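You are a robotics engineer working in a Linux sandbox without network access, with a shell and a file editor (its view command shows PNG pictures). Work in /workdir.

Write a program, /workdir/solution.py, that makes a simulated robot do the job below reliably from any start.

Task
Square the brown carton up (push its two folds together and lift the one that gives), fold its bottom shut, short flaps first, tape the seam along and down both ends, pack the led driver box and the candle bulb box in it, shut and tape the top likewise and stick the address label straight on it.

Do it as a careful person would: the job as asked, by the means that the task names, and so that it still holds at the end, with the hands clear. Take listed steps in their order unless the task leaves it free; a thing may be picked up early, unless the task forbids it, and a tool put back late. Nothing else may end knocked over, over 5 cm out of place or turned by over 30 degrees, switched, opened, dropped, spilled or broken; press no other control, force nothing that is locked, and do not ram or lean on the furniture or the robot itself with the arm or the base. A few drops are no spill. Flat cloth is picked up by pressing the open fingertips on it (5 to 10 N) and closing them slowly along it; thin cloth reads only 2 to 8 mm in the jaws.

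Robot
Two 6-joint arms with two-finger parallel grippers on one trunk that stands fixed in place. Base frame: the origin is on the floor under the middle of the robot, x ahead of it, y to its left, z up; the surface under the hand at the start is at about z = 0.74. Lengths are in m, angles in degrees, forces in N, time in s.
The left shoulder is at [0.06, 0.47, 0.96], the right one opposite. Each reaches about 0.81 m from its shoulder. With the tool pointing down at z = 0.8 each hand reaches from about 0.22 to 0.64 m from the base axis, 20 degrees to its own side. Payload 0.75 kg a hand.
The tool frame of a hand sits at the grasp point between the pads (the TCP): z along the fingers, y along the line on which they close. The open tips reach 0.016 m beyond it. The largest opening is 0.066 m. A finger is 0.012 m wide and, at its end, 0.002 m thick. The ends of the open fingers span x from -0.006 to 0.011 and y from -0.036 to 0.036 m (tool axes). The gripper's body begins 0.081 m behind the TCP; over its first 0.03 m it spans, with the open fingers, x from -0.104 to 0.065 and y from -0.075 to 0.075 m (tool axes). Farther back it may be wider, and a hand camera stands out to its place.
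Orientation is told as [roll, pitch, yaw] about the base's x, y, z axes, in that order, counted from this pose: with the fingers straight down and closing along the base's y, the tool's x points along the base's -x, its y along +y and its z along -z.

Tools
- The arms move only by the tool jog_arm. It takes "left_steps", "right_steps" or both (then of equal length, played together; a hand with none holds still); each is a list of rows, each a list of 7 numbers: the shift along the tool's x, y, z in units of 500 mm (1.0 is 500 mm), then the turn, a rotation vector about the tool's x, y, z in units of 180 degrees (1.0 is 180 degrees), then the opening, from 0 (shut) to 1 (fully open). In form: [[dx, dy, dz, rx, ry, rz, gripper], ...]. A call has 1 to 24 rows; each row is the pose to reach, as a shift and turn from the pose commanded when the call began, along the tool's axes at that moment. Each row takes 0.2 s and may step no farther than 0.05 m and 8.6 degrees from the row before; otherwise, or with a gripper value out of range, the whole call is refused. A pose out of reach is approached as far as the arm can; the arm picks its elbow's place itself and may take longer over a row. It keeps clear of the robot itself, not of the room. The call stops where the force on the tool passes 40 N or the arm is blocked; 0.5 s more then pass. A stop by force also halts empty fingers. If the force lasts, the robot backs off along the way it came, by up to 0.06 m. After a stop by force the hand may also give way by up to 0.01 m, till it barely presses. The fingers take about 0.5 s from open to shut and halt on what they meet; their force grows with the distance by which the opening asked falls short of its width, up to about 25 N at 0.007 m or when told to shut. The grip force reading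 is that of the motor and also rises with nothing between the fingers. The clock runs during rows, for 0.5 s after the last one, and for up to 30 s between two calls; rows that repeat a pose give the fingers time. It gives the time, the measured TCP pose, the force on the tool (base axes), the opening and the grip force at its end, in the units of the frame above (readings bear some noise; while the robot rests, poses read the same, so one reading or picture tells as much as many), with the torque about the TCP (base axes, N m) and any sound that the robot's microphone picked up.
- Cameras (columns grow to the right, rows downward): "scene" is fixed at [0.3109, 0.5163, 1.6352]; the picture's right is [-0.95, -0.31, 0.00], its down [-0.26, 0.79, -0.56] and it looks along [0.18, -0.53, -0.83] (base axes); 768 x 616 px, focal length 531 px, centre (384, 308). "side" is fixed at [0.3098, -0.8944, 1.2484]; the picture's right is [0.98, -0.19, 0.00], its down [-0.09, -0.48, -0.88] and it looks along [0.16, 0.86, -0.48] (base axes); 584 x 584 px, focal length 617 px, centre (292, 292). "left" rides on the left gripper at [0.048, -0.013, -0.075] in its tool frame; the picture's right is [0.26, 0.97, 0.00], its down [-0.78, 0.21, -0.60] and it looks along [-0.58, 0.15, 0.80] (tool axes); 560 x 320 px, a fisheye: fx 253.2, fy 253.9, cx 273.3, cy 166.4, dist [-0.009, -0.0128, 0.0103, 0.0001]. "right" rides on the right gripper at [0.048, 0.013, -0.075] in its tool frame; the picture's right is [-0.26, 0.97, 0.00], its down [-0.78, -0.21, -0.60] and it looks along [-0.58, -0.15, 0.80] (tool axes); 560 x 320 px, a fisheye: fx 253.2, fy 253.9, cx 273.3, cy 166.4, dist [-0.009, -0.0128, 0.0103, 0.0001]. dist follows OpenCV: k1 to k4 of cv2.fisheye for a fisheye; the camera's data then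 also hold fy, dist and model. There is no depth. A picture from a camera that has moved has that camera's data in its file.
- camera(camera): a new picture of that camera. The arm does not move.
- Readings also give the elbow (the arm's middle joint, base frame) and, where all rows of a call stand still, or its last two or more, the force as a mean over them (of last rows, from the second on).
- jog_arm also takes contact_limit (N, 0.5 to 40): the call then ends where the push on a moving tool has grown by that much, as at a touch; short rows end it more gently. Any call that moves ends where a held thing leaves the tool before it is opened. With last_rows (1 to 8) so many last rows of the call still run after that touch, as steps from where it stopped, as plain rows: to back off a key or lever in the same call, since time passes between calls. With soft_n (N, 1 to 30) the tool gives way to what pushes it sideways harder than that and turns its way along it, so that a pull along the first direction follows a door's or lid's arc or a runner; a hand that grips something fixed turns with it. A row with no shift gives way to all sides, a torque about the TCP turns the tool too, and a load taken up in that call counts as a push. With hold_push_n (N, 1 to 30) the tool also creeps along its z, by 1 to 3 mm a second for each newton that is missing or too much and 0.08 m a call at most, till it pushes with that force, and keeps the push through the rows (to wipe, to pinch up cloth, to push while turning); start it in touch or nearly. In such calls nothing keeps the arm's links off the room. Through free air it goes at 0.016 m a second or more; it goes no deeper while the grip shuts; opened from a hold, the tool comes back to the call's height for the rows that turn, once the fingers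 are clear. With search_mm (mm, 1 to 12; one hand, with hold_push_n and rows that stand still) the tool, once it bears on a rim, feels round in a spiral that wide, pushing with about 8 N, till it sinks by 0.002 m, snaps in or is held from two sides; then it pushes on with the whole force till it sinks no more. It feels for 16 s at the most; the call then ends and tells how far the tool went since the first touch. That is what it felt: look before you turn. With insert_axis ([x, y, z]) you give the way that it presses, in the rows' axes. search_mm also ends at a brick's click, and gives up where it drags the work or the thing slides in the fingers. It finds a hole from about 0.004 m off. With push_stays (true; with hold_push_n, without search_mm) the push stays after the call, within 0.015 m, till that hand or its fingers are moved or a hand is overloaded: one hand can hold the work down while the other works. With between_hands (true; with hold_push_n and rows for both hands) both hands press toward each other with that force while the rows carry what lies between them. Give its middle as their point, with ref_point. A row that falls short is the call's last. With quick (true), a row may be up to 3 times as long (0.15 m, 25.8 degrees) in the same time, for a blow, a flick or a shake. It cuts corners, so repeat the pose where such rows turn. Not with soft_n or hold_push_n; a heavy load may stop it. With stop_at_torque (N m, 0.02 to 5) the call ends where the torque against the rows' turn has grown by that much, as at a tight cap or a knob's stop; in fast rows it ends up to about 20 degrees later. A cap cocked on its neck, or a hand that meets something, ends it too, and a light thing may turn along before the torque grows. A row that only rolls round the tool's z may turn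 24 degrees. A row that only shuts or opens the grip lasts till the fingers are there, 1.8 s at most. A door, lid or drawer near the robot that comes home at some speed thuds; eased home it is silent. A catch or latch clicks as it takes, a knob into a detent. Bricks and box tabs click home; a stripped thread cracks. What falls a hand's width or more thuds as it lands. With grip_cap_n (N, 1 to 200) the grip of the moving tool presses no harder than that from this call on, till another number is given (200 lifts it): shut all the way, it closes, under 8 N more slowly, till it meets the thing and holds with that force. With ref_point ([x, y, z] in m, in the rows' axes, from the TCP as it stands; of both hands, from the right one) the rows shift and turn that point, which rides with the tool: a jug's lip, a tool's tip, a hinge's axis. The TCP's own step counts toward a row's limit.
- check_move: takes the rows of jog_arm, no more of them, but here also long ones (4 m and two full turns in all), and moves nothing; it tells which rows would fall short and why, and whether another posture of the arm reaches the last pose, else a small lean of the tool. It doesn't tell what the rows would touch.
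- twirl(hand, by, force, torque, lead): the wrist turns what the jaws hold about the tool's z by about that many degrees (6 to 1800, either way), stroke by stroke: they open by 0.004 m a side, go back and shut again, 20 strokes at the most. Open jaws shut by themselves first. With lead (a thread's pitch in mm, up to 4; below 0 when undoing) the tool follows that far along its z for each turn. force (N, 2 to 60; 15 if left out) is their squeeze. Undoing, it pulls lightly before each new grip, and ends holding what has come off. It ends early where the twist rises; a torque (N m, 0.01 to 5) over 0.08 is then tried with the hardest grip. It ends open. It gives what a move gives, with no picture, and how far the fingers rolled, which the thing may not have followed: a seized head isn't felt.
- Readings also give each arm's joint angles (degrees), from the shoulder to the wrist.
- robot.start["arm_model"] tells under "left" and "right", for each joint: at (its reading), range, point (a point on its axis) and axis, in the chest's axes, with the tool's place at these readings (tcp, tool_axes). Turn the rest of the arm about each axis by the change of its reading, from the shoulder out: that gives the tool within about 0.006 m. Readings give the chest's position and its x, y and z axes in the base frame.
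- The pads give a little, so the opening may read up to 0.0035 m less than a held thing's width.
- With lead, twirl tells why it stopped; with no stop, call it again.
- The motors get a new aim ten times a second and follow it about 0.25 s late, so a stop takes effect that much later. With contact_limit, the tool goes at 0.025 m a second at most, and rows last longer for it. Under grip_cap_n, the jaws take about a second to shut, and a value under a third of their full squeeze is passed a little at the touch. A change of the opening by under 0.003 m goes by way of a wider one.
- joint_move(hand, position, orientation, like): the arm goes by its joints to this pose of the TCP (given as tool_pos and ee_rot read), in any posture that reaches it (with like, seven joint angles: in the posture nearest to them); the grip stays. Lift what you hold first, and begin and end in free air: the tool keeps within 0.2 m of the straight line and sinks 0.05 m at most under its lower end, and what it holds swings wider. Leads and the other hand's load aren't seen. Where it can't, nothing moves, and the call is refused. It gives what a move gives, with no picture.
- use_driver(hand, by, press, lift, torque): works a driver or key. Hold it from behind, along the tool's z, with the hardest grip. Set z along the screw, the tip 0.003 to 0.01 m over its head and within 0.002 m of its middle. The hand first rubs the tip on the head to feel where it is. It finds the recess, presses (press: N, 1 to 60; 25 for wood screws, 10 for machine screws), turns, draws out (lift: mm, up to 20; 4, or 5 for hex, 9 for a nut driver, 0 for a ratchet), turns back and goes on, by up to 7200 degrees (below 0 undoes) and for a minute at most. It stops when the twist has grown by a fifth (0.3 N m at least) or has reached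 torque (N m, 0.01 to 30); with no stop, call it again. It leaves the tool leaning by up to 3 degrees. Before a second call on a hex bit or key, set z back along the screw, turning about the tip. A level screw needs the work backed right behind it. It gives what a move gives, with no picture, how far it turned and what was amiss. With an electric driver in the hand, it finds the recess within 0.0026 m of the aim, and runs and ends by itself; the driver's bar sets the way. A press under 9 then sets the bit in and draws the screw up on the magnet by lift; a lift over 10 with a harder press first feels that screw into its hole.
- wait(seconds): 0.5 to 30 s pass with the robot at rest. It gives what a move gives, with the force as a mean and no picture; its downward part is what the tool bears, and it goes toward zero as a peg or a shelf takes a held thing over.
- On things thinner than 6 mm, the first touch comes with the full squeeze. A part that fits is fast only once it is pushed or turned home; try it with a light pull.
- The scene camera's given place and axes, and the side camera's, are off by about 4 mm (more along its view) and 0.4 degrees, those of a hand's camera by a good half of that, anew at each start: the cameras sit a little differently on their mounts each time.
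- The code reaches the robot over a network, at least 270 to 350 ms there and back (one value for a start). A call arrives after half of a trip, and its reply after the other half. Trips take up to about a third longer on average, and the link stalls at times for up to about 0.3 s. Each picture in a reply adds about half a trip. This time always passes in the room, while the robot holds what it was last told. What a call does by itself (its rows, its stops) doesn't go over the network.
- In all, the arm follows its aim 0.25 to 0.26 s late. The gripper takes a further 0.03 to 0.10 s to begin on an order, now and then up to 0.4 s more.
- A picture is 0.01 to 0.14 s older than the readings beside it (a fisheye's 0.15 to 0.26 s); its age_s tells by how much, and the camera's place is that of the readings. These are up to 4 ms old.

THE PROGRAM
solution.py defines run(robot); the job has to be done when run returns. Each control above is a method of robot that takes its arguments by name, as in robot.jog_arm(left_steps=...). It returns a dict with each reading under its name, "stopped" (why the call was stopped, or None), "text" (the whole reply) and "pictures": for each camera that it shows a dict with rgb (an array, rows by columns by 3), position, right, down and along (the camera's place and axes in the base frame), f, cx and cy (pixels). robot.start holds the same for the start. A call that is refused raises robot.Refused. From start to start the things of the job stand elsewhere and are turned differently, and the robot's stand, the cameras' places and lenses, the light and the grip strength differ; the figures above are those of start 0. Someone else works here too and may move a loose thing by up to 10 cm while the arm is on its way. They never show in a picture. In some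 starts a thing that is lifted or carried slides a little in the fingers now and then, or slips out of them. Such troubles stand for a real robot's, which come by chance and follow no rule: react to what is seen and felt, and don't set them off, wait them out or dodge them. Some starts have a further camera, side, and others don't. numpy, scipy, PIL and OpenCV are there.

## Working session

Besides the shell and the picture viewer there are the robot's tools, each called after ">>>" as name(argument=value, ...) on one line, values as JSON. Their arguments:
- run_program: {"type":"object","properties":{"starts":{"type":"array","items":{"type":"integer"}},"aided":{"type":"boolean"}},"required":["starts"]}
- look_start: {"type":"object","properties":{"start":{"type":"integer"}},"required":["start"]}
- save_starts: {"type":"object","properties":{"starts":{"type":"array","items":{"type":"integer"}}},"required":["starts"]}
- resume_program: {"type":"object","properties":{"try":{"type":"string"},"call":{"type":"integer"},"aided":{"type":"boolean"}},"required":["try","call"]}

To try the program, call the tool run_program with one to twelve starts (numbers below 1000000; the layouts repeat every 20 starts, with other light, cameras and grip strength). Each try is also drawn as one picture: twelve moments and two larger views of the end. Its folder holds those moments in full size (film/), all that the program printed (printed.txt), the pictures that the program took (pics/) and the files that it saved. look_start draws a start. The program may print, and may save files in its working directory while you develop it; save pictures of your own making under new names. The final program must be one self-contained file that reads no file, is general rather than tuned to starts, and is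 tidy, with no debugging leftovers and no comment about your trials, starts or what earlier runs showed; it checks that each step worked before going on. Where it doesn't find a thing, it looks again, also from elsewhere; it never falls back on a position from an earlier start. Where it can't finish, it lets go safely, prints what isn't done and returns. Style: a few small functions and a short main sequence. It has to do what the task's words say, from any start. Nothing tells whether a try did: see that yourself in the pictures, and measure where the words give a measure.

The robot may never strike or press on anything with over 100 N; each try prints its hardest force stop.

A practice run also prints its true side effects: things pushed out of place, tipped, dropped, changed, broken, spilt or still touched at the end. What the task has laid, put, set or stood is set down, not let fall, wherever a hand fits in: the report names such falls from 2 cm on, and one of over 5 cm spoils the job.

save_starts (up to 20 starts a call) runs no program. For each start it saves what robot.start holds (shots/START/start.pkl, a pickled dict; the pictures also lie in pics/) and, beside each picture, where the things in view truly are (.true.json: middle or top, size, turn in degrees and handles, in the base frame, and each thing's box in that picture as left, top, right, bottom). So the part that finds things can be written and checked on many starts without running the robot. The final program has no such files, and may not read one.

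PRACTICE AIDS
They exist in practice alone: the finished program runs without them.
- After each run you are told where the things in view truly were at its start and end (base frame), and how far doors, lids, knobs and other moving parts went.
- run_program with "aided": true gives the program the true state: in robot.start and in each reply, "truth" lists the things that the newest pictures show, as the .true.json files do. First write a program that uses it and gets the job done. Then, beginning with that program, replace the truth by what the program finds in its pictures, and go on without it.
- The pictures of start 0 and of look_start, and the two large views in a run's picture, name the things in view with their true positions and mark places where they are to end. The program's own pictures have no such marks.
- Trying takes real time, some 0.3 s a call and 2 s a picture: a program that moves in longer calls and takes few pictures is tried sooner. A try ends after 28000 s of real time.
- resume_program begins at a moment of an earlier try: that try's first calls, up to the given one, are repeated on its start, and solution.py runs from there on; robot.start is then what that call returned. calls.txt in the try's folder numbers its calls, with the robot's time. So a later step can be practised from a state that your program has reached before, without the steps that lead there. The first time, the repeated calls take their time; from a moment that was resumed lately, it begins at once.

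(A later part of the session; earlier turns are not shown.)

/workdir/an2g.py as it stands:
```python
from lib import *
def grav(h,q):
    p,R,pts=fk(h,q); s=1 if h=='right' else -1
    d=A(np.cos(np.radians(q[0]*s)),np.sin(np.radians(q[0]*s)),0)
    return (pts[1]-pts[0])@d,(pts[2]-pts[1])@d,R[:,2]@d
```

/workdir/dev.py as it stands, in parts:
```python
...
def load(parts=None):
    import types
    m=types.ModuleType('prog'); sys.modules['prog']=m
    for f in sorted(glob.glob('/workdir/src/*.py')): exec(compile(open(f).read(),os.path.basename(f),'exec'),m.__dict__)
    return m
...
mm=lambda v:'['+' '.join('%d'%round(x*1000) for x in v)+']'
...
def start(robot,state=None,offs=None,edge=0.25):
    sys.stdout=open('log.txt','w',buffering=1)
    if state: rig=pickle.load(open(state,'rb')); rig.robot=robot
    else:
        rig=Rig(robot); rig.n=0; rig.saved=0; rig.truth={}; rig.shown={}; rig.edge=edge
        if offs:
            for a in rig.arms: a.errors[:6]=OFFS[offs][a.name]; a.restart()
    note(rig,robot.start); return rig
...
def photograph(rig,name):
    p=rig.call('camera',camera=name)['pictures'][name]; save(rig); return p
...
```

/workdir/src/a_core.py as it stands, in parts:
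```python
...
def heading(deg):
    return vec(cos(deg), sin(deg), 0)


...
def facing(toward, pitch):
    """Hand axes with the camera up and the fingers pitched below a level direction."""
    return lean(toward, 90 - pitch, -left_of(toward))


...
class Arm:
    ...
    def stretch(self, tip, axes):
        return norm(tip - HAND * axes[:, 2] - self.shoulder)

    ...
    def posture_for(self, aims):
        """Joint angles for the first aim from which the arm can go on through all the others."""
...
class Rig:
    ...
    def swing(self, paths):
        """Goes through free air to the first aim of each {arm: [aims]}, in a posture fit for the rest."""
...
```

```bash
cd /workdir; cat src/d_tape.py src/e_pack.py src/f_label.py
```

```text
# ---------------------------------------------------------------- taping

# In the gun's own axes (x from the handle to the head, z along the roll's axle), from its middle.
ROLLER, GUN_GRASP = vec(0.141, -0.050, 0), vec(-0.050, -0.018, -0.021)

# The gun in the jaws: where the fingertips are on it, and their angle to its handle.
Grasp = namedtuple("Grasp", "tip pivot")

# The roller, from an edge of the carton: how far along the tape's way and how far up it is, the slope of
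# the handle, how far its push pries the gun round between the jaws, that push, and the gun's yaw.
Stroke = namedtuple("Stroke", "along up slope pry push lift yaw", defaults=(0, 0, 0))


def gun_aim(grasp, edge, way, stroke):
    along, up, slope, pry, push, lift, yaw = stroke
    x, y = -way * cos(slope) - Z * sin(slope), -way * sin(slope) + Z * cos(slope)
    gun = rot(Z, yaw) @ np.c_[x, y, np.cross(x, y)]
    return Aim(edge + along * way + up * Z + gun @ (grasp.tip - ROLLER),
               gun @ rot(Z, -pry) @ lean(X, 90 - grasp.pivot, Y), 0, push * way + lift * Z)


def felt_pry(arm, grasp, edge, way):
    """How far the gun is pried round in the jaws, given that its roller is on the near wall."""
    def gap(pry):
        tip, axes = arm.measured()
        roller = tip + axes @ lean(X, 90 - grasp.pivot, Y).T @ rot(Z, pry) @ (ROLLER - grasp.tip)
        return abs((roller - edge) @ way - 0.012)
    return min(range(-15, 9), key=gap)


def gun_grasp(gun):
    axes = rot(Z, yaw_of(gun.u))
    return Aim(gun.centre + axes @ GUN_GRASP, axes @ lean(X, 30, Y), 0.8)


def take_gun(rig):
    """Lifts the tape gun by its handle and returns where it lay."""
    arm, gun = rig.right, find_gun(rig)
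    grasp = gun_grasp(gun)
    back = grasp._replace(tip=grasp.tip - 0.06 * grasp.axes[:, 2])
    rig.approach(arm, raised(back, 0.08), back)
    rig.go(arm, grasp, step=0.015, hold=1)
    rig.go(arm, Aim(grip=0), hold=3)
    if not 0.015 < arm.width < 0.03:
        raise Trouble("the tape gun is not in the jaws")
    axes = lean(X, 40, Y)
    arm.contact, arm.load = axes.T @ (ROLLER - GUN_GRASP), (axes.T @ (0.02 * X - GUN_GRASP), 3.0)
    rig.go(arm, Aim(grasp.tip + 0.07 * Z), Aim(grasp.tip + vec(-0.02, 0, 0.16)), step=0.015)
    rig.shift(arm, vec(-0.1, 0, 0.1))
    return gun


def return_gun(rig, gun, pry):
    """Lays the tape gun where it was."""
    arm, down = rig.right, gun_grasp(gun)._replace(grip=0)
    rig.approach(arm, down._replace(tip=down.tip + vec(-0.12, 0, 0.26)), Aim(down.tip + vec(-0.02, 0, 0.16)))
    down = down._replace(axes=rot(Z, -0.7 * pry) @ down.axes)
    rig.go(arm, raised(down, 0.07), step=0.02)
    arm.contact, arm.load = NONE, (NONE, 0.0)
    rig.go(arm, raised(down, 0.004), step=0.008, hold=1)
    rig.go(arm, Aim(grip=0.8), hold=2)
    rig.shift(arm, 0.01 * Z - 0.06 * down.axes[:, 2], step=0.015)
    rig.shift(arm, 0.12 * Z)


def hold_seam(rig, carton):
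    """Presses both long flaps shut with the left fingers astride the seam, toward its near end."""
    toward = rot(Z, -14) @ carton.u
    spot = Aim(carton.centre - 0.053 * carton.u + 0.008 * Z, facing(toward, 55), 1)
    rig.approach(rig.left, raised(spot, 0.09), raised(spot, 0.045))
    rig.go(rig.left, spot._replace(grip=0.85, force=-16 * Z), step=0.008, hold=1)
    if rig.left.measured()[0][2] > spot.tip[2] + 0.006:
        raise Trouble("the long flaps do not shut")


def hold_beside_seam(rig, carton):
    """Moves the left hand out of the gun's way, to press on the left flap alone."""
    inward = -left_of(carton.u)
    spot = Aim(carton.centre - 0.05 * inward + 0.008 * Z, lean(inward, 52, left_of(inward)), 0.7)
    aside = spot._replace(tip=spot.tip - 0.06 * inward + 0.03 * Z)
    rig.shift(rig.left, 0.025 * Z)
    rig.go(rig.left, Aim(rig.left.aim().tip - 0.1 * inward), aside, raised(spot, 0.015), raised(spot, 0.004))
    rig.go(rig.left, spot._replace(force=-16 * Z), hold=1)


def roll(rig, grasp, edge, way, *strokes, step=0.007, **options):
    rig.go(rig.right, *[gun_aim(grasp, edge, way, Stroke(*s)) for s in strokes], step=step, **options)
    report(rig, str(strokes[-1][:3]))


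def stick_far_end(rig, grasp, edge, way, push):
    """Sticks the tape's end on the far wall and rolls it up over the edge; tells whether tape ran."""
    for slope in range(72, 56, -1):
        press = gun_aim(grasp, edge, way, Stroke(-0.013, -0.045, slope, 12, yaw=-5))
        if 0 < rig.right.postures(press.tip, press.axes)[1][3] < HIGH[3] - 7:
            break
    clear = lambda up: Stroke(-0.032, up, slope, -1, yaw=-5)
    rig.approach(rig.right, *[gun_aim(grasp, edge, way, clear(up)) for up in (0.05, 0)],
                 then=[gun_aim(grasp, edge, way, Stroke(0.1, 0.01, 55, 0))], step=0.015)
    rig.heard = ""
    roll(rig, grasp, edge, way, clear(-0.045), (-0.013, -0.045, slope, 12, push, 0, -5), hold=2)
    roll(rig, grasp, edge, way, (-0.013, -0.025, slope, 12, push, 1, -5), (-0.012, -0.008, slope - 2, 11, 7, 1, -3),
         (-0.012, 0.005, slope - 3, 6, 4, 1, -1), (-0.006, 0.019, slope - 3, 2, 1))
    return "rip" in rig.heard


def finish_near_end(rig, grasp, edge, way):
    """Rolls the tape down the near wall and cuts it by tipping the blade in; returns the gun's pry."""
    def press(up, slope, push, **options):
        roll(rig, grasp, edge, way, (0.012, up, slope, felt_pry(rig.right, grasp, edge, way), -push), **options)

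    roll(rig, grasp, edge, way, (0.008, 0.016, 38, 2), (0.026, 0.002, 30, 2), (0.026, -0.022, 24, 2))
    roll(rig, grasp, edge, way, (0.008, -0.022, 24, 1, -2.5), hold=1)
    for up in (-0.02, -0.035, -0.05):
        press(up, 24, 6.5, hold=1)
    rig.heard = ""
    for up, slope in product((-0.049, -0.058), range(40, 61, 4)):
        press(up, slope, 3.5, turn=3, hold=1)
        if "snap" in rig.heard:
            break
    pry = felt_pry(rig.right, grasp, edge, way)
    roll(rig, grasp, edge, way, (0.035, -0.04, 52, pry), (0.035, 0.04, 54, pry), (0, 0.06, 56, pry),
         (-0.1, 0.08, 60, pry), step=0.015)
    return pry


def lay_tape(rig, carton):
    """Runs the gun up the far wall, along the seam and down the near wall; returns its pry."""
    way = -carton.u
    far, near = [carton.centre + s * 0.1037 * way + 0.0037 * Z for s in (-1, 1)]
    rig.ref = far, way
    for pivot, push in ((45, 7.5), (45, 10), (55, 9), (37, 9)):
        grasp = Grasp(vec(-0.049, -0.014, -0.013), pivot)
        if stick_far_end(rig, grasp, far, way, push):
            break
    else:
        raise Trouble("the tape does not stick on the far wall")
    roll(rig, grasp, far, way, (0.006, 0.016, 62, 2, 1), (0.012, 0.011, 61, 6, 1.5, -6), (0.09, 0.011, 58, 9, 1.5, -7),
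         step=0.01)
    hold_beside_seam(rig, carton)
    rig.ref = near, way
    roll(rig, grasp, near, way, (-0.06, 0.011, 50, 10, 1.5, -6), (-0.01, 0.011, 44, 9, 1, -5), step=0.01)
    return finish_near_end(rig, Grasp(grasp.tip - 0.003 * X, grasp.pivot + 3), near, way)


def tape_seam(rig, height):
    """Tapes the upper seam, from down the far wall to down the near one."""
    carton = find_carton(rig, height)
    hold_seam(rig, carton)
    gun = take_gun(rig)
    return_gun(rig, gun, lay_tape(rig, carton))
    rig.shift(rig.left, 0.08 * Z + 0.05 * left_of(carton.u))


# ---------------------------------------------------------------- turning over and packing

def turn_over(rig):
    """Lifts the carton by its long walls and stands it on its taped bottom."""
    carton = find_carton(rig, INVERTED)
    place, u = work_place(rig)
    centre, start, end = carton.centre - 0.0505 * Z, -left_of(carton.u), -left_of(u)
    first = lambda height, half, pitch, force: clamp(centre + height * Z, start, half, -pitch, 198, force)
    last = lambda height, half, pitch, force: clamp(place + height * Z, end, half, pitch, 18, force)
    carry = [first(0.07, 0.074, 5, 9)]
    carry += [clamp(place + 0.2 * Z, end, 0.074, 0, roll, 9) for roll in range(168, 17, -30)]
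    carry += [last(0.13, 0.074, 20, 9), last(0.07, 0.074, 38, 9)]
    rig.approach_both(first(0.1, 0.12, 18, 0), first(0, 0.105, 18, 0), then=carry)
    rig.both(first(0, 0.074, 18, 9), step=0.01, hold=2)
    rig.both(*carry, step=0.02, turn=5)
    rig.both(last(0.052, 0.074, 38, 9), step=0.006, hold=1)
    rig.both(last(0.056, 0.1, 38, 0), step=0.01)
    rig.both(last(0.1, 0.13, 30, 0), last(0.24, 0.16, 30, 0))


def inside_long(carton, s, angle, gap=0.004, press=1.0):
    """Shut fingers on the inner face of the long flap on its side s, which is bent out by that angle."""
    inward = s * left_of(carton.u)
    up, push = Z * cos(angle) - inward * sin(angle), -inward * cos(angle) - Z * sin(angle)
    axes = facing(inward, 60) if s < 0 else lean(inward, 30, -inward)
    return Aim(carton.centre - 0.07 * inward + 0.052 * up - gap * push, axes, 0,
               press * 0.12 * (0.42 * angle + 5) * push)


def spread_longs(rig):
    """Bends both long flaps outward to make room for the hand."""
    carton = find_carton(rig, UPRIGHT)
    ready = pair(lambda s: inside_long(carton, s, 0, 0.024, 0))
    bend = [pair(lambda s: inside_long(carton, s, a)) for a in range(10, 71, 15)]
    rig.approach_both(raised_pair(ready, 0.07), ready, then=bend)
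    rig.both(*bend, step=0.012, hold=1)
    rig.both(pair(lambda s: inside_long(carton, s, 30, 0.015, 0)), raised_pair(ready, 0.07))


def pick_box(rig, arm, box, then=()):
    """Lifts a box by its long sides."""
    grasps = [Aim(at_height(box.centre, TABLE + 0.018), facing(s * box.u, 90), 1) for s in (1, -1)]
    grasp = min(grasps, key=lambda aim: abs(arm.postures(aim.tip, aim.axes)[0][5] + 60))
    rig.approach(arm, raised(grasp, 0.2), raised(grasp, 0.05), then=then)
    rig.go(arm, grasp, step=0.012, hold=1)
    rig.go(arm, Aim(grip=0), hold=2)
    if not 0.042 < arm.width < 0.056:
        raise Trouble("the box is not in the jaws")
    arm.load = NONE, 1.5
    rig.shift(arm, 0.23 * Z)


def let_go(rig, arm):
    arm.load = NONE, 0.0
    rig.go(arm, Aim(grip=0.9), hold=2)
    rig.shift(arm, 0.07 * Z, step=0.015)
    rig.shift(arm, 0.11 * Z)


def lower_box(rig, carton, side):
    """Sets the box in the right hand down in the carton, against its far end and on one side."""
    arm, u = rig.right, carton.u
    spot = at_height(carton.centre + side * 0.034 * left_of(u), TABLE + 0.039)
    axes = rot(u, side * 13) @ facing(u, 90)
    over, *down = [within_reach(arm, Aim(spot + along * u + height * Z, axes, 0))
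                   for along, height in ((0.01, 0.2), (0.01, 0.09), (0.015, 0.03), (0.03, 0.012), (0.03, 0))]
    rig.swing({arm: [over, *down]})
    rig.go(arm, *down, step=0.012, hold=1)
    let_go(rig, arm)


def move_carton(rig, carton, place, u):
    """Takes the standing carton by its long walls to a place on the table, its seam along u."""
    hold = lambda spot, axis, up, half, force: clamp(at_height(spot, carton.centre[2] - 0.035 + up), -left_of(axis),
                                                     half, -18, 162, force)
    carry = [hold(carton.centre, carton.u, 0.008, 0.074, 9), hold(place, u, 0.008, 0.074, 9), hold(place, u, 0, 0.074, 9)]
    rig.approach_both(hold(carton.centre, carton.u, 0.13, 0.12, 0), hold(carton.centre, carton.u, 0, 0.1, 0), then=carry)
    rig.both(hold(carton.centre, carton.u, 0, 0.074, 9), step=0.01, hold=2)
    rig.both(*carry, step=0.012, turn=3, hold=1)
    rig.both(hold(place, u, 0, 0.1, 0), step=0.01)
    rig.both(hold(place, u, 0.15, 0.13, 0))


def on_far_short(carton, angle, out=0.007, press=1.0):
    """The right hand's shut fingers on the far short flap, which is folded in by that angle."""
    u = carton.u
    up, push = Z * cos(angle) - u * sin(angle), -u * cos(angle) - Z * sin(angle)
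    tip = carton.centre + 0.102 * u - 0.0037 * Z + 0.05 * up - out * push
    return Aim(tip, rot(u, 12) @ facing(-u, np.interp(angle, [0, 90], [85, 65])), 0, press * 0.13 * (0.42 * angle + 5) * push)


def fold_top(rig):
    """Folds the top flaps, the short ones first, and creases them so that they stay half shut."""
    carton = find_carton(rig, UPRIGHT)
    u, aside = carton.u, carton._replace(centre=carton.centre - 0.022 * left_of(carton.u))
    ready = straddle(aside, -1, -0.04, 0.048, 25), on_far_short(aside, 0, 0.035, 0)
    rig.approach_both(raised_pair(ready, 0.06), ready)
    rig.both(*[(on_short(aside, -1, a), on_far_short(aside, a)) for a in range(0, 91, 15)], step=0.012)
    rig.both((deep(aside, -1, 1, -2 * u - 3.5 * Z), on_far_short(aside, 100, 0.003)), step=0.008, hold=1)
    rig.go(rig.left, deep(aside, -1, 0), hold=3)
    if not 0.002 < rig.left.width < 0.012:
        raise Trouble("the near short flap is not pinched")
    rig.go(rig.left, deep(aside, -1), hold=1)
    rig.go(rig.left, straddle(aside, -1, 0.025, 0.01, 0), step=0.015)
    rig.shift(rig.left, 0.085 * Z)
    near = carton._replace(centre=carton.centre - 0.04 * u)
    ready = on_long(near, -1, -35, 0.025, 0)
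    rig.approach(rig.left, raised(ready._replace(tip=ready.tip + 0.015 * left_of(u)), 0.09), ready)
    rig.go(rig.left, *[on_long(near, -1, a) for a in range(-30, 91, 15)], step=0.012)
    rig.go(rig.left, Aim(force=-12 * Z))
    rig.shift(rig.right, 0.1 * Z - 0.02 * left_of(u))
    far = carton._replace(centre=carton.centre + 0.03 * u)
    ready = on_long(far, 1, -35, 0.025, 0)
    rig.approach(rig.right, raised(ready._replace(tip=ready.tip - 0.015 * left_of(u)), 0.09), ready)
    rig.go(rig.right, *[on_long(far, 1, a) for a in range(-30, 91, 15)], step=0.012, hold=1)
    rig.both((on_long(near, -1, 40, 0.015, 0), on_long(far, 1, 40, 0.015, 0)),
             (raised(on_long(near, -1, 0, 0.025, 0), 0.06), raised(on_long(far, 1, 0, 0.025, 0), 0.06)))


# ---------------------------------------------------------------- labelling

def pinch(toward, pitch):
    """Hand axes with one finger above the other, pitched below a level direction, the camera on the left."""
    return lean(toward, 90 - pitch, Z)


def take_label(rig):
    """Peels the label off the feeder by the end that stands out; returns its angle to the fingers."""
    arm, label = rig.right, find_label(rig)
    along = left_of(label.u)
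    toward = heading(np.clip(yaw_of(along), -14, 40))
    grasp = Aim(label.centre - 0.044 * along - 0.003 * Z, pinch(toward, 24), 0.45)
    back = grasp._replace(tip=grasp.tip - 0.035 * toward)
    rig.approach(arm, raised(back, 0.1), back)
    rig.go(arm, grasp, step=0.01, hold=1)
    rig.go(arm, Aim(grip=0), hold=3)
    if arm.width > 0.003:
        raise Trouble("the jaws caught the feeder")
    peel = ((0, 0.013, 30), (0.004, 0.028, 35), (0.01, 0.048, 35), (0.008, 0.073, 30), (-0.03, 0.13, 20))
    rig.go(arm, *[Aim(grasp.tip + on * along + up * Z, pinch(toward, pitch)) for on, up, pitch in peel], step=0.008)
    return yaw_of(along) - yaw_of(toward)


def dab(carton, along, grip, force=0.0, up=0.0):
    """The left fingertips on the carton's top, so far along the seam and astride it."""
    return Aim(carton.centre + along * carton.u + (0.005 + up) * Z, lean(-carton.u, 12, left_of(carton.u)), grip, -force * Z)


def stick_label(rig, carton, angle):
    """Lays the label on the carton from its far end, and presses it down."""
    u, top = carton.u, carton.centre + 0.0037 * Z
    toward = rot(Z, -angle) @ u
    swing = lambda slope, pitch: Aim(top + 0.057 * u + 0.101 * (Z * sin(slope) - u * cos(slope)), pinch(toward, pitch), 0)
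    rig.approach(rig.right, raised(swing(35, 20), 0.07), raised(swing(35, 20), 0.02), then=[swing(4, 24)])
    peek(rig)
    for slope in (35, 25, 15, 8, 4):
        rig.go(rig.right, swing(slope, np.interp(slope, [4, 35], [24, 20])), step=0.006, hold=1)
        peek(rig)
    rig.approach(rig.left, dab(carton, 0.015, 0.6, up=0.08), dab(carton, 0.015, 0.6, up=0.01))
    rig.go(rig.left, dab(carton, 0.015, 0.6, 8), hold=1)
    peek(rig, "scene")
    rig.go(rig.right, Aim(rig.right.aim().tip + 0.003 * Z, grip=0.1), hold=2)
    rig.shift(rig.right, -0.04 * toward + 0.002 * Z, step=0.006)
    peek(rig, "scene")
    rig.shift(rig.right, -0.04 * toward + 0.08 * Z - 0.08 * left_of(u))
```

```bash
cd /workdir; cat dev.py exp.py vis.py dry.py; cat last.sh; cat solution.py
```

```text
"""development harness: logging, state pickles, truth stubs"""
import sys,os,glob,pickle,traceback,json,time
import numpy as np
np.set_printoptions(precision=4,suppress=True,linewidth=170)
def load(parts=None):
    import types
    m=types.ModuleType('prog'); sys.modules['prog']=m
    for f in sorted(glob.glob('/workdir/src/*.py')): exec(compile(open(f).read(),os.path.basename(f),'exec'),m.__dict__)
    return m
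P=load(); from prog import *
OFFS={10:{'left':vec(0.1,0.2,-0.8,-1.0,2.0,-3.4),'right':vec(0.6,0.5,-0.3,-2.4,0.2,-0.5)},
      11:{'left':vec(1.6,0.1,-0.2,-3.4,-0.7,2.6),'right':vec(-0.9,0.2,-0.3,2.2,1.1,0.4)}}
mm=lambda v:'['+' '.join('%d'%round(x*1000) for x in v)+']'
def note(rig,r):
    rig.tr={t['name']:t for t in r.get('truth',[])}; rig.truth.update(rig.tr); rig.last={k:v for k,v in r.items() if k not in('pictures','truth')} if 'left_ee_rot' in r else rig.last
def save(rig):
    r=rig.robot; rig.robot=None; pickle.dump(rig,open(f'state_{rig.n}.pkl','wb')); rig.robot=r
_call=Rig.call
def call(rig,name,**k):
    if rig.n>rig.saved: pass
    r=_call(rig,name,**k); rig.n+=1; note(rig,r)
    if r.get('stopped'): print('  STOPPED',rig.n,name,r['stopped'][:130])
    if name=='joint_move': print('  anchor',rig.n,k['hand'])
    for l in r['text'].split('\n'):
        if not l.startswith(('time','left_','right_','chest','taken','stops so far','stopped in','left joints allow','right joints allow')): print('  >>',rig.n,l[:170])
    return r
Rig.call=call
def saving(f):
    def g(rig,*a,**k):
        try: return f(rig,*a,**k)
        finally:
            save(rig)
            if VERBOSE[0] and f.__name__=='play': report(rig,([s.name for s in traceback.extract_stack() if s.filename[1]=='_' and s.name not in('move','go','both','shift','approach','approach_both','attempt')]or[''])[-1][:11])
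    return g
VERBOSE=[0]
Rig.play=saving(Rig.play); Rig.anchor=saving(Rig.anchor)
def true_hold(rig):
    g=rig.tr.get('blue tape gun')
    if not g: return
    p,R=rig.right.measured(); c=R.T@(vec(*g['centre'])-p); d=c-R.T@(vec(*g['handles'][0])-p)
    piv=np.degrees(np.arctan2(-d[0],d[2])); pry=np.degrees(np.arcsin(d[1]/norm(d)))-10.8
    G=(rot(Z,-pry)@lean(X,90-piv,Y)).T
    return -G.T@c,piv,pry,R@G,p+R@(c+G@ROLLER)
def rel(rig,p):
    if not hasattr(rig,'ref'): return p
    e,w=rig.ref; return vec((p-e)@w,(p-e)@left_of(w),(p-e)[2])
def report(rig,tag=''):
    s=f'[{rig.n}] {tag}'
    for a in rig.arms[rig.right.load[1]>0:]:
        p,R=a.measured(); t=f" {a.name[0].upper()}{mm(p)} e{mm(p-a.aim().tip)}"+(' w%.1f'%(a.width*1e3) if a.grip==0 and a.width>0.001 else '')
        if t!=rig.shown.get(a.name): s+=t
        rig.shown[a.name]=t
    T=rig.tr; c=T.get('brown carton')
    t=(f" c{mm(c['centre'])} y{c.get('yaw',999):.0f} t{c.get('tilt')}" if c else '')+' '+' '.join(''.join(w[0] for w in k.split()[2:4])+'%.0f'%v['now'] for k,v in sorted(T.items()) if 'now' in v and 'carton' in k and abs(v['now'])>2 and 'back wall' not in k and 'right wall' not in k)
    if t!=rig.shown.get('c'): s+=t
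    rig.shown['c']=t
    if rig.right.load[1] and true_hold(rig):
        tip,piv,pry,G,ro=true_hold(rig)
        s+=f" piv{piv:.0f} pry{pry:.1f} al{-np.degrees(np.arctan2(G[2,0],G[2,1])):.0f} roller{mm(rel(rig,ro))} tip{mm(tip)}"
    print(s)
def held_report(rig,tag=''):
    if HELD[0] and 'rgb' in (p:=photograph(rig,'right')) and true_hold(rig):
        pickle.dump(dict(pic=p,hold=true_hold(rig),reading=rig.right.reading,width=rig.right.width),open(f'held_{rig.n}.pkl','wb'))
    report(rig,tag)
HELD=[0]
P.report=held_report
def start(robot,state=None,offs=None,edge=0.25):
    sys.stdout=open('log.txt','w',buffering=1)
    if state: rig=pickle.load(open(state,'rb')); rig.robot=robot
    else:
        rig=Rig(robot); rig.n=0; rig.saved=0; rig.truth={}; rig.shown={}; rig.edge=edge
        if offs:
            for a in rig.arms: a.errors[:6]=OFFS[offs][a.name]; a.restart()
    note(rig,robot.start); return rig
# ---- truth
def t_theta(T):
    for k in('left','right'):
        if f'brown carton {k} wall' in T: return T[f'brown carton {k} wall']['now']
    return 180-T['brown carton back wall']['now']
def t_flat(rig):
    c=rig.truth['brown carton']; u=heading(c['yaw']); return Thing(at_height(c['centre'],TABLE)+0.07*u,u)
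def t_tube(rig):
    c=rig.truth['brown carton']; return Tube(at_height(c['centre'],TABLE),heading(c['yaw']),t_theta(rig.tr))
def t_carton(rig,height):
    T=rig.truth; end='bottom' if height>0.88 else 'top'; F={k:T[f'brown carton {k} {end} flap'] for k in('left','right','front','back')}
    p={k:vec(*f['pivot']) for k,f in F.items()}; c=np.mean(list(p.values()),0); u=unit(at_height(np.cross(p['front']-p['back'],Z),0))
    a=vec(*F['front']['axis']); u=unit(at_height(p['left']-p['right'],0)); u=u*np.sign(u@vec(1,-1,0))
    sh=sorted(('left','right'),key=lambda k:p[k]@u); lo=sorted(('front','back'),key=lambda k:-p[k]@left_of(u))
    return Carton(at_height(c,height),u,t_theta(T)-90,vec(*[F[k]['now'] for k in sh]),vec(*[F[k]['now'] for k in lo]))
def t_thing(rig,name):
    t=rig.truth[name]; return Thing(vec(*t['centre']),heading(t['yaw']))
def photograph(rig,name):
    p=rig.call('camera',camera=name)['pictures'][name]; save(rig); return p
def keep(rig,kind,pics,true):
    pickle.dump(dict(kind=kind,pics=pics,true=true,truth=dict(rig.truth),joints={a.name:a.joints for a in rig.arms},errors={a.name:a.errors for a in rig.arms}),open(f'look_{rig.n}_{kind}.pkl','wb'))
    print(f'[{rig.n}] look',kind,*[mm(v) if i==0 else '%.0f'%yaw_of(v) if i==1 and np.ndim(v)==1 else np.round(v) for i,v in enumerate(true)]); return true
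def stub():
    P.photograph=photograph
    P.find_flat=lambda rig: keep(rig,'flat',[],t_flat(rig))
    P.find_tube=lambda rig,arms=None: keep(rig,'tube',watch(rig,t_tube(rig).centre+0.07*Z,arms or rig.arms),t_tube(rig))
    P.find_carton=lambda rig,h: keep(rig,'carton',watch(rig,t_carton(rig,h).centre-0.03*Z,rig.arms),t_carton(rig,h))
    def find_gun(rig):
        g=Thing(vec(0.66,-0.474,0.769),heading(-3)); rig.swing({rig.right:[viewpoint(rig.right,g.centre,0,62,0.3,180)]}); p=[photograph(rig,'right')]
        return keep(rig,'gun',p,t_thing(rig,'blue tape gun') if 'blue tape gun' in rig.truth else g)
    P.find_gun=find_gun
    def gun_in_hand(rig):
        p=[photograph(rig,'right')]; h=true_hold(rig); keep(rig,'held',p,h[:2] if h else ()); return Grasp(vec(-0.049,-0.014,-0.013),50.5)
    P.gun_in_hand=gun_in_hand
    def find_label(rig):
        l=t_thing(rig,'address label'); rig.swing({rig.right:[viewpoint(rig.right,l.centre,60,55,0.28,180)]})
        return keep(rig,'label',[photograph(rig,'right'),photograph(rig,'scene')],t_thing(rig,'address label'))
    P.find_label=find_label
    def peek(rig,cam='left'):
        photograph(rig,cam); l=rig.tr.get('address label'); print('   label',{k:v for k,v in (l or {}).items() if k not in('name','box','size')})
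    P.peek=peek
def ends(rig,c):
    far, near = [c.centre - s * 0.1037 * c.u -0.02*Z for s in (-1, 1)]
    rig.shift(rig.left,vec(0,0.1,0.05))
    rig.swing({rig.right:[viewpoint(rig.right,far,yaw_of(c.u)+130,35,0.24)]}); photograph(rig,'right')
    rig.swing({rig.right:[viewpoint(rig.right,far,60,45,0.3)]})
    rig.swing({rig.left:[viewpoint(rig.left,near,-65,52,0.27)]}); photograph(rig,'left')
def main(robot):
    stub(); rig=start(robot,'/workdir/runs/075_start10/state_254.pkl'); VERBOSE[0]=0
    c=pickle.load(open('/workdir/runs/074_start10/look_239_carton.pkl','rb'))['true']
    gun=Thing(vec(0.66,-0.469,0.769),heading(-3))
    return_gun(rig,gun,lay_tape(rig,c))
    rig.shift(rig.left, 0.08 * Z + 0.05 * left_of(c.u))
    c=P.find_carton(rig,UPRIGHT); ends(rig,c)
    move_carton(rig,c,vec(0.35,0.12,TABLE),heading(25))
    c=t_carton(rig,UPRIGHT) if 'DRY' not in globals() else c._replace(centre=vec(0.35,0.12,UPRIGHT),u=heading(25))
    rig.swing({rig.left:[viewpoint(rig.left,c.centre+0.02*Z,-75,35,0.22)]})
    a=take_label(rig); VERBOSE[0]=1
    stick_label(rig,c,a)
    rig.shift(rig.left,0.1*Z); rig.swing({rig.left:[viewpoint(rig.left,c.centre,-65,35,0.22)]}); P.peek(rig)
from lib import *
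import cv2
from PIL import Image
class Cam:
    def __init__(s,p):
        s.rgb=np.asarray(p['rgb']); s.p=np.array(p['position'],float)
        M=np.c_[p['right'],p['down'],p['along']]; U,_,V=np.linalg.svd(M); s.R=U@V
        s.f=A(p['f'],p.get('fy',p['f'])); s.c=A(p['cx'],p['cy']); s.k=np.array(p['dist']) if p.get('model')=='fisheye' else None
    def moved(s,x):
        import copy; c=copy.copy(s); c.p=s.p+x[:3]; c.R=Rot.from_rotvec(x[3:6]).as_matrix()@s.R; return c
    def proj(s,P):
        d=(np.asarray(P)-s.p)@s.R
        if s.k is None: return s.c+s.f*d[...,:2]/np.maximum(d[...,2:],1e-3)-0.5
        r=np.linalg.norm(d[...,:2],axis=-1,keepdims=True)+1e-12; t=np.arctan2(r,d[...,2:]); t2=np.minimum(t*t,2.0)
        return s.c+s.f*d[...,:2]/r*t*(1+t2*(s.k[0]+t2*(s.k[1]+t2*(s.k[2]+t2*s.k[3]))))-0.5
    def ray(s,uv):
        m=(np.asarray(uv,float)+0.5-s.c)/s.f
        if s.k is None: d=np.concatenate([m,np.ones_like(m[...,:1])],-1)
        else:
            r=np.linalg.norm(m,axis=-1,keepdims=True)+1e-12; t=r.copy()
            for _ in range(6): t2=t*t; t=r/(1+t2*(s.k[0]+t2*(s.k[1]+t2*(s.k[2]+t2*s.k[3]))))
            d=np.concatenate([m/r*np.sin(t),np.cos(t)],-1)
        return (d/np.linalg.norm(d,axis=-1,keepdims=True))@s.R.T
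    def onz(s,uv,z):
        d=s.ray(uv); return s.p+d*((z-s.p[2])/d[...,2:])
    def rect(s,o,ex,ey,w,h,res,img=None):
        a,b=np.meshgrid((np.arange(round(w/res))+.5)*res-w/2,h/2-(np.arange(round(h/res))+.5)*res)
        uv=s.proj(o+a[...,None]*ex+b[...,None]*ey).astype(np.float32)
        return cv2.remap(s.rgb if img is None else img,uv[...,0],uv[...,1],cv2.INTER_CUBIC)
def loadpic(f):
    p=json.load(open(f[:-4]+'.json')); p['rgb']=np.array(Image.open(f).convert('RGB')); return p
def tile(ims,cols,name='v/a.png'):
    h=max(i.shape[0] for i in ims); w=max(i.shape[1] for i in ims); n=-(-len(ims)//cols)
    W=np.zeros((h*n,w*cols,3),np.uint8)
    for k,i in enumerate(ims): W[k//cols*h:k//cols*h+i.shape[0],k%cols*w:k%cols*w+i.shape[1]]=i if i.ndim==3 else i[...,None]
    Image.fromarray(W).save(name)
def flat_truth(T):
    c=T['brown carton']; a=np.radians(c['yaw']); u=A(np.cos(a),np.sin(a),0)
    return A(*c['centre'][:2],0.74)+0.07*u,u,np.cross(Z,u)
from scipy.ndimage import map_coordinates, gaussian_filter1d
def seg(a,b,n,m=0.008):
    a,b=A(*a),A(*b); L=np.linalg.norm(b-a); t=np.linspace(m,L-m,max(2,int(L/0.01)))/L
    return a+t[:,None]*(b-a),np.tile(A(*n),(len(t),1))
def flat_edges():
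    E=[]
    for s in (1,-1):
        E+=[seg((-.167,s*.1185,.007),(-.032,s*.1185,.012),(0,s,0)),seg((-.026,s*.1212,.0125),(.168,s*.1212,.0125),(0,s,0)),
            seg((-.167,s*.05,.007),(-.167,s*.1185,.007),(-1,0,0)),seg((.168,s*.05,.0125),(.168,s*.121,.0125),(1,0,0)),
            seg((-.032,s*.05,.012),(-.032,s*.1185,.012),(1,0,0)),seg((-.026,s*.05,.0125),(-.026,s*.121,.0125),(-1,0,0))]
    E+=[seg((-.171,-.047,.007),(-.171,.047,.007),(-1,0,0)),seg((.171,-.047,.0125),(.171,.047,.0125),(1,0,0))]
    return np.vstack([e[0] for e in E]),np.vstack([e[1] for e in E])
def find_edges(cam,F,P,T,N,rng,valid=None,thr=4):
    uv=cam.proj(P); t=cam.proj(P+T*1e-3)-uv; n=t[:,::-1]*[1,-1]; n/=np.linalg.norm(n,axis=1,keepdims=True)+1e-12
    n*=np.sign(((cam.proj(P+N*1e-3)-uv)*n).sum(1))[:,None]
    s=np.arange(-rng-2,rng+2.01,0.5); Q=uv[:,None]+s[None,:,None]*n[:,None]
    pr=map_coordinates(F,[Q[...,1],Q[...,0]],order=1,mode='nearest')
    g=-gaussian_filter1d(pr,1.6,axis=1,order=1)*2
    ok=map_coordinates(np.ones(F.shape,np.float32) if valid is None else valid.astype(np.float32),[Q[...,1],Q[...,0]],order=0,cval=0)>0.5
    g=g*ok; g[:,:4]=0; g[:,-4:]=0
    k=np.clip((g*(1-0.5*(s/(rng+2))**2)).argmax(1),1,len(s)-2); i=np.arange(len(P))
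    a,b,c=g[i,k-1],g[i,k],g[i,k+1]; d=s[k]+0.5*np.clip(0.5*(a-c)/np.minimum(a-2*b+c,-1e-6),-1,1)
    return uv+d[:,None]*n,n,(b>thr)&(a>0)&(c>0)
"""run exp.py against ideal kinematics with ideal things"""
import re,tempfile
from dev import *
import dev
from scipy.spatial.transform import Rotation as Rot
src=open('/workdir/exp.py').read(); m=re.search(r"'(/workdir/runs/[^']*pkl)'",src)
BODY=np.array([[0,0,0],[-.035,.075,-.097],[-.035,-.075,-.097],[.025,.075,-.097],[.025,-.075,-.097],[.065,0.02,-.095],[.065,-0.02,-.095],[-.11,.02,-.094],[-.11,-.02,-.094],[-.11,0,-.146],[0,0,-.2]])
class Fake:
    class Refused(Exception): pass
    def __init__(s):
        if m: r=pickle.load(open(m.group(1),'rb')); s.start=dict(r.last,truth=list(r.truth.values())); s.arms={a.name:a for a in r.arms}
        else:
            s.start=pickle.load(open('/workdir/shots/10/start.pkl','rb')); s.start['truth']=json.load(open('/workdir/shots/10/pics/000_scene.true.json'))['things']; s.arms={h:Arm(h,s.start) for h in('left','right')}
        s.st=dict(s.start); s.sent={h:a.sent for h,a in s.arms.items()}; s.n=0; s.rows=0
    def out(s,**k): return dict(s.st,stopped=None,text='time\nheard: rip, snap',**k)
    def put(s,h,p,R):
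        s.sent[h]=(p,R)
    def sync(s):
        rig=sys._getframe(2).f_locals['self']
        for a in rig.arms:
            q=a.planned-a.errors[:6]; p,R=a.forward(q); s.st[a.name+'_tool_pos']=list(p-TIP*R[:,2]); s.st[a.name+'_joint angles']=list(np.insert(q,2,0))
            s.st[a.name+'_ee_rot']=list(Rot.from_matrix(R@DOWN).as_euler('xyz',degrees=True))
    def jog_arm(s,**k):
        B={h:[s.sent[h]]*24 for h in s.sent}; w=sys._getframe(1); names=[f.name for f in traceback.extract_stack() if f.filename[1]=='_' and f.filename[0]!='a']; tag=names[-1] if names else ''
        for h in('left','right'):
            p0,R0=s.sent[h]; p0=p0-TIP*R0[:,2]; last=(p0,R0); L=[]
            for r in k.get(h+'_steps',[]):
                p,R=p0+R0@vec(*r[:3])*.5,R0@rot(vec(*r[3:6]),180)
                if norm(p-last[0])>0.05 or norm(turn_between(R,last[1]))>8.6: print('DRY: row too long',h,tag)
                s.sent[h]=(p+TIP*R[:,2],R); last=(p,R); L.append(s.sent[h]); s.rows+=1
            if L: B[h]=L; s.st[h+'_grip_width']=0.022 if 'gun' in tag else 0.05 if 'box' in tag else 0.0 if 'label' in tag else 0.005
        n=len(next(iter(k.values()))); pts={h:np.array([p+BODY@R.T for p,R in B[h][:n]]) for h in B}
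        d=np.linalg.norm(pts['left'][:,1:,None]-pts['right'][:,None,1:],axis=-1).min()
        if d<0.035: print('DRY: hands near %.3f'%d,tag)
        for h in B:
            if h+'_steps' not in k: continue
            Q=pts[h][:,1:].reshape(-1,3)
            if Q[:,2].min()<0.755: print('DRY: body low',h,mm(Q[Q[:,2].argmin()]),tag)
            bad=Q[(Q[:,0]<0.187)&(Q[:,2]<0.85)]
            if len(bad): print('DRY: platform',h,mm(bad[0]),tag)
            bad=Q[(Q[:,0]>0.62+(Q[:,2]-0.74)*0.7)&(Q[:,1]>-0.1)]
            if len(bad): print('DRY: leaflet',h,mm(bad[0]),tag)
        s.sync(); return s.out()
    def joint_move(s,**k):
        R=Rot.from_euler('xyz',k['orientation'],degrees=True).as_matrix()@DOWN; s.sent[k['hand']]=(vec(*k['position'])+TIP*R[:,2],R); s.sync(); return s.out()
    def wait(s,seconds): return s.out()
    def camera(s,camera): return s.out(pictures={camera:{'rgb':0}})
def ideal(edge=None):
    """perception that returns what each step expects"""
    def carton(rig,h):
        who=sys._getframe(1).f_code.co_name; p,u=work_place(rig)
        if who=='fold_bottom_shorts': p,u=vec(p[0]+0.015,0.02,0),-Y
        c=Carton(at_height(p,h),u,0,vec(0,0),vec(0,0)); watch(rig,c.centre-0.03*Z,rig.arms); return c
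    P.photograph=photograph; P.find_carton=carton
    goal=lambda rig:vec(np.clip(rig.edge + 0.1, 0.365, 0.41), 0.04, TABLE)
    P.find_flat=lambda rig:Thing(goal(rig),-Y)
    def tube(rig,arms=None):
        t=Tube(goal(rig)+0.07*Y,-Y,37 if arms else 88); watch(rig,t.centre+0.07*Z,arms or rig.arms); return t
    P.find_tube=tube; P.gun_in_hand=lambda rig:Grasp(vec(-0.049,-0.014,-0.013),50.5)
os.chdir(tempfile.mkdtemp()); so=sys.stdout; dev.save=lambda rig:0
_stub=stub
def stub(): _stub(); ideal()
_sw=Rig.swing
def sw(rig,paths):
    _sw(rig,paths)
    if len(sys.argv)>1: print('  swing',traceback.extract_stack()[-3].name,*[a.name[0]+str(a.planned.round().astype(int).tolist()) for a in paths])
Rig.swing=sw
_pl=Rig.play
def pl(rig,tracks):
    names=[f.name for f in traceback.extract_stack() if f.filename[1]=='_']
    if 'swing' not in names:
        for a,t in tracks.items():
            Q=np.array([a.planned]+[x[0] for x in t]); m=min((Q-LOW).min(),(HIGH-Q).min()); st=max(a.stretch(*a.forward(q)) for q in Q)
            if abs(Q[:,4]).min()<10 or m<8 or st>0.585: print('DRY:',[n for n in names if n not in('move','go','both','g')][-2:],a.name,'q4 %.0f margin %.0f stretch %.3f'%(abs(Q[:,4]).min(),m,st),Q[0].round().astype(int).tolist(),Q[-1].round().astype(int).tolist())
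    _pl(rig,tracks)
Rig.play=pl
F=Fake()
try: DRY=1; exec(src,globals()); main(F); err='ok'
except Exception: err=traceback.format_exc()[-900:]
sys.stdout=so; L=open('log.txt').read().split('\n')
L=[l[:200] for l in L if l.startswith('DRY') or (len(sys.argv)>1 and 'swing' in l and not l.startswith('['))]
print('\n'.join(l for i,l in enumerate(L) if l not in L[max(i-3,0):i]),err,F.rows,'rows')
#!/bin/bash
# last.sh [from to]: lines of the newest log
R=$(ls -d runs/* | sort -V | tail -1); echo $R $(wc -l < $R/log.txt); sed -n "${1:-1},${2:-60}p" $R/log.txt | cut -c1-190
import sys; sys.path.insert(0,'/workdir')
from dev import *
def run(robot):
    try:
        exec(open('/workdir/exp.py').read(),globals()); main(robot)
    except Exception: print(traceback.format_exc()[-900:])
```

```bash
cd /workdir; cat cal2.py | head -80; cat an15.py; ls runs/054_start10/look* runs/07[1-6]*/look* | sed 's/runs\///' | tr '\n' ' '; ls shots/10 shots/10/pics; cat shots/10/pics/000_right.json
```

```text
from vis import *
from an2g import grav
def variants(name):
    return name
for run in sys.argv[1:]:
    C=pickle.load(open(f'runs/{run}/C.pkl','rb'))
    for h in ('left','right'):
        S=[c for c in C if c[0]==h and c[8]<0.3]
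        Q=[ik(h,*c[5],flip=c[6][4]<0) for c in S]; cams=[Cam(c[13]) for c in S]
        mp=np.mean([c[5][1].T@(c[3]-c[5][0]) for c in S],0); mR=Rot.from_matrix([c[5][1].T@c[4] for c in S]).mean().as_matrix()
        print(run,h,len(S),'mount',mp)
        def pose(x,i,use):
            q=Q[i]; g=grav(h,q); dq=x[:6].copy()
            p,R,_=fk(h,q+dq)
            if 'tool' in use: p=p+R@x[6:9]*1e-3; R=R@Rot.from_rotvec(np.radians(x[9:12])).as_matrix()
            if 'base' in use: Rb=Rot.from_rotvec(np.radians(x[15:18])).as_matrix(); sh=A(.06,.47 if h=='left' else -.47,.96); p=sh+Rb@(p-sh)+x[12:15]*1e-3; R=Rb@R
            if 'tcprot' in use: R=Rot.from_rotvec(np.radians(x[18:21])).as_matrix()@R
            if 'grav' in use: R=Rot.from_rotvec(np.radians(x[21])*np.cross(R[:,2],-Z)).as_matrix()@R; p=p+Z*1e-3*(x[22]*(g[0]+g[1]-0.4))
            if 'shift' in use: p=p+x[12:15]*1e-3
            return p,R
        for use in (('j',),('j','tool'),('j','tool','base'),('tcprot','shift'),('tcprot','shift','tool'),('tcprot','shift','tool','grav'),('j','tcprot','shift','tool','grav')):
            def res(x):
                r=[]
                if 'j' not in use: x=np.r_[np.zeros(6),x[6:]]
                for i,c in enumerate(S):
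                    p,R=pose(x,i,use); cam=cams[i]; cam.p=p+R@mp; cam.R=R@mR
                    r.append(((cam.proj(c[10])-c[11])*c[12]).sum(1))
                return np.concatenate(r)
            x=least_squares(lambda x:np.r_[res(x),0.3*x],np.zeros(23),loss='soft_l1').x
            ep=[];er=[]
            for i,c in enumerate(S):
                p,R=pose(x,i,use); Rt=c[2]@mR.T; pt=c[1]-Rt@mp
                ep.append((pt-p)*1000); er.append(np.degrees(Rot.from_matrix(Rt@R.T).as_rotvec()))
            print('  ',use,'px %.2f'%np.median(abs(res(x))),'mm',np.round(np.std(ep,0),1),'deg',np.round(np.std(er,0),2),[round(float(v),1) for v in x if abs(v)>1e-3])
from vis import *
import glob
from collections import Counter
C=Counter()
for s in sorted(map(int,os.listdir('shots'))):
    T={}
    for f in glob.glob(f'shots/{s}/pics/*.true.json'):
        for t in json.load(open(f))['things']: T[t['name']]=t
    for n,t in T.items():
        if 'size' in t: C[(n,tuple(t['size']),tuple(t.get('foot_top_z',())))]+=1
    cam=Cam(loadpic(f'shots/{s}/pics/000_scene.png'))
    im=cam.rect(A(0.3,0.0,0.74),-Y,X,0.9,0.3,0.002).astype(float)
    teal=(im[...,1]>im[...,0]*1.12)&(im[...,1]>im[...,2]*0.9)&(im[...,1]>40)
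    teal=cv2.morphologyEx(teal.astype(np.uint8),cv2.MORPH_OPEN,np.ones((5,5)))>0
    xs=0.45-(np.arange(150)+.5)*0.002; ys=0.45-(np.arange(450)+.5)*0.002
    pts=np.array([(ys[j],xs[teal[:,j]].min()) for j in range(450) if teal[:,j].any()])
    best=max(((np.abs(pts[:,1]-x0-k*pts[:,0])<0.003).sum(),x0,k) for x0 in np.arange(0.18,0.32,0.002) for k in np.arange(-0.12,0.12,0.005))
    print(s,'edge %.3f slope %.3f n%d'%(best[1],best[2],best[0]),end=' | ')
print()
for k,v in sorted(C.items()): print(k,v)
054_start10/look_103_gun.pkl 054_start10/look_26_flat.pkl 054_start10/look_47_tube.pkl 054_start10/look_61_tube.pkl 054_start10/look_72_carton.pkl 054_start10/look_86_carton.pkl 054_start10/look_96_carton.pkl 071_start10/look_147_carton.pkl 072_start10/look_161_carton.pkl 072_start10/look_171_carton.pkl 073_start10/look_147_carton.pkl 073_start10/look_161_carton.pkl 073_start10/look_171_carton.pkl 073_start10/look_187_carton.pkl 073_start10/look_204_carton.pkl 073_start10/look_227_carton.pkl 073_start10/look_239_carton.pkl 074_start10/look_239_carton.pkl 074_start10/look_246_gun.pkl 074_start10/look_253_held.pkl 074_start10/look_286_carton.pkl 074_start10/look_298_label.pkl 075_start10/look_309_carton.pkl 075_start10/look_321_label.pkl 076_start10/look_286_carton.pkl 076_start10/look_304_label.pkl shots/10:
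pics
start.pkl

shots/10/pics:
000_left.json
000_left.png
000_left.true.json
000_right.json
000_right.png
000_right.true.json
000_scene.json
000_scene.png
000_scene.true.json
000_side.json
000_side.png
000_side.true.json
{"position": [0.3171, -0.2419, 1.0893], "right": [0.2517, 0.9678, -0.01], "down": [0.7854, -0.1981, 0.5864], "along": [0.5655, -0.1555, -0.8099], "f": 253.2, "cx": 273.3, "cy": 166.4, "fy": 253.9, "dist": [-0.009, -0.0128, 0.0103, 0.0001], "model": "fisheye", "age_s": 0.197}
```

View /workdir/shots/10/pics/000_scene.png

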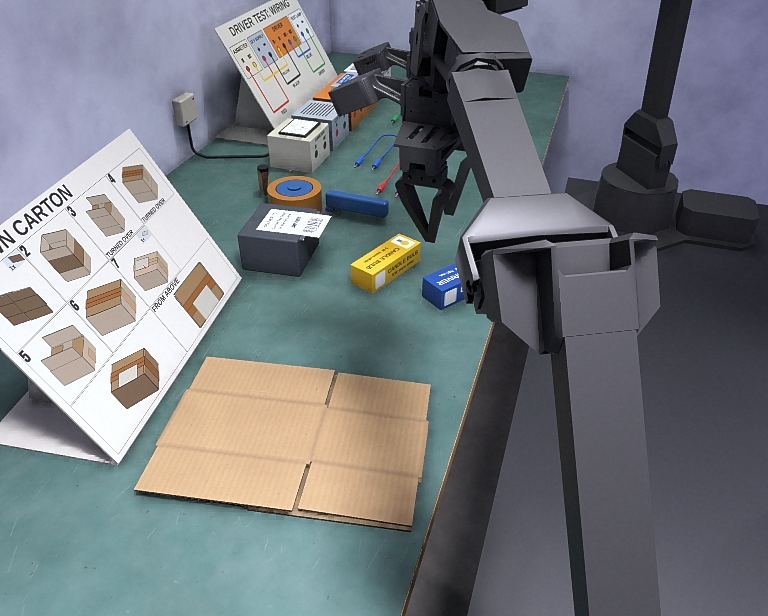

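```bash
cd /workdir; cat > src/b_stub.py <<'EOF'


# ---------------------------------------------------------------- things

Thing = namedtuple("Thing", "centre u")
Tube = namedtuple("Tube", "centre u angle")
Carton = namedtuple("Carton", "centre u skew shorts longs")
INVERTED, UPRIGHT = TABLE + 0.1715, TABLE + 0.1035


def viewpoint(arm, target, yaw, pitch, distance, roll=0):
    """The aim at which the hand's camera looks at the target, from farther off if the arm is too short."""
    sight = heading(yaw) * cos(pitch) - Z * sin(pitch)
    axes = rot(sight, roll) @ facing(heading(yaw), pitch - 18)
    tips = [target - (distance + more) * sight - axes @ vec(0.048, 0, -0.091) for more in np.arange(0, 0.4, 0.02)]
    return Aim(min(tips, key=lambda tip: max(arm.stretch(tip, axes), 0.57)), axes, 1)


def watch(rig, target, arms, distance=0.33):
    """Pictures of the target from the scene camera and from each arm's own side."""
    rig.swing({arm: [viewpoint(arm, target, -75 * arm.side, 50, distance)] for arm in arms})
    return [photograph(rig, name) for name in ["scene"] + [arm.name for arm in arms]]


def rest(rig, *arms):
    """Takes hands out of the way and out of the scene camera's sight."""
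    rig.swing({arm: [Aim(vec(0.3, 0.045 + 0.515 * arm.side, 1.02), facing(X, 80), 1)] for arm in arms})
EOF
cat > /tmp/t.py <<'EOF'
from dev import *
r=pickle.load(open('/workdir/shots/10/start.pkl','rb')); L,R=Arm('left',r),Arm('right',r)
V=[(75,50,.33,0),(55,42,.33,-60),(100,48,.3,70),(80,66,.3,150),(30,60,.36,0),(70,35,.36,90)]
for c in (vec(.37,.04,.74),vec(.5,.34,.74),vec(.4,.34,.74),vec(.5,0,.74)):
  print(c)
  for v in V:
    s=''
    for a in (L,R):
        aim=viewpoint(a,c,-a.side*v[0],v[1],v[2],a.side*v[3]); 
        try: q=a.posture_for([aim]); s+=f"{mm(aim.tip)} {q.round().astype(int).tolist()} {a.stretch(*aim[:2]):.2f}  "
        except Trouble as e: s+='XX '
    print('  ',s)
for a in (L,R): print(a.posture_for([Aim(vec(0.3, 0.045 + 0.515 * a.side, 1.02), facing(X, 80), 1)]))
EOF
PYTHONPATH=. python3 /tmp/t.py
```

```text
Traceback (most recent call last):
  File "/tmp/t.py", line 1, in <module>
    from dev import *
  File "/workdir/dev.py", line 10, in <module>
    P=load(); from prog import *
  File "/workdir/dev.py", line 8, in load
    for f in sorted(glob.glob('/workdir/src/*.py')): exec(compile(open(f).read(),os.path.basename(f),'exec'),m.__dict__)
                                                     ~~~~^^^^^^^^^^^^^^^^^^^^^^^^^^^^^^^^^^^^^^^^^^^^^^^^^^^^^^^^^^^^^^^
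  File "a_core.py", line 10, in <module>
ModuleNotFoundError: No module named 'cv2'
```

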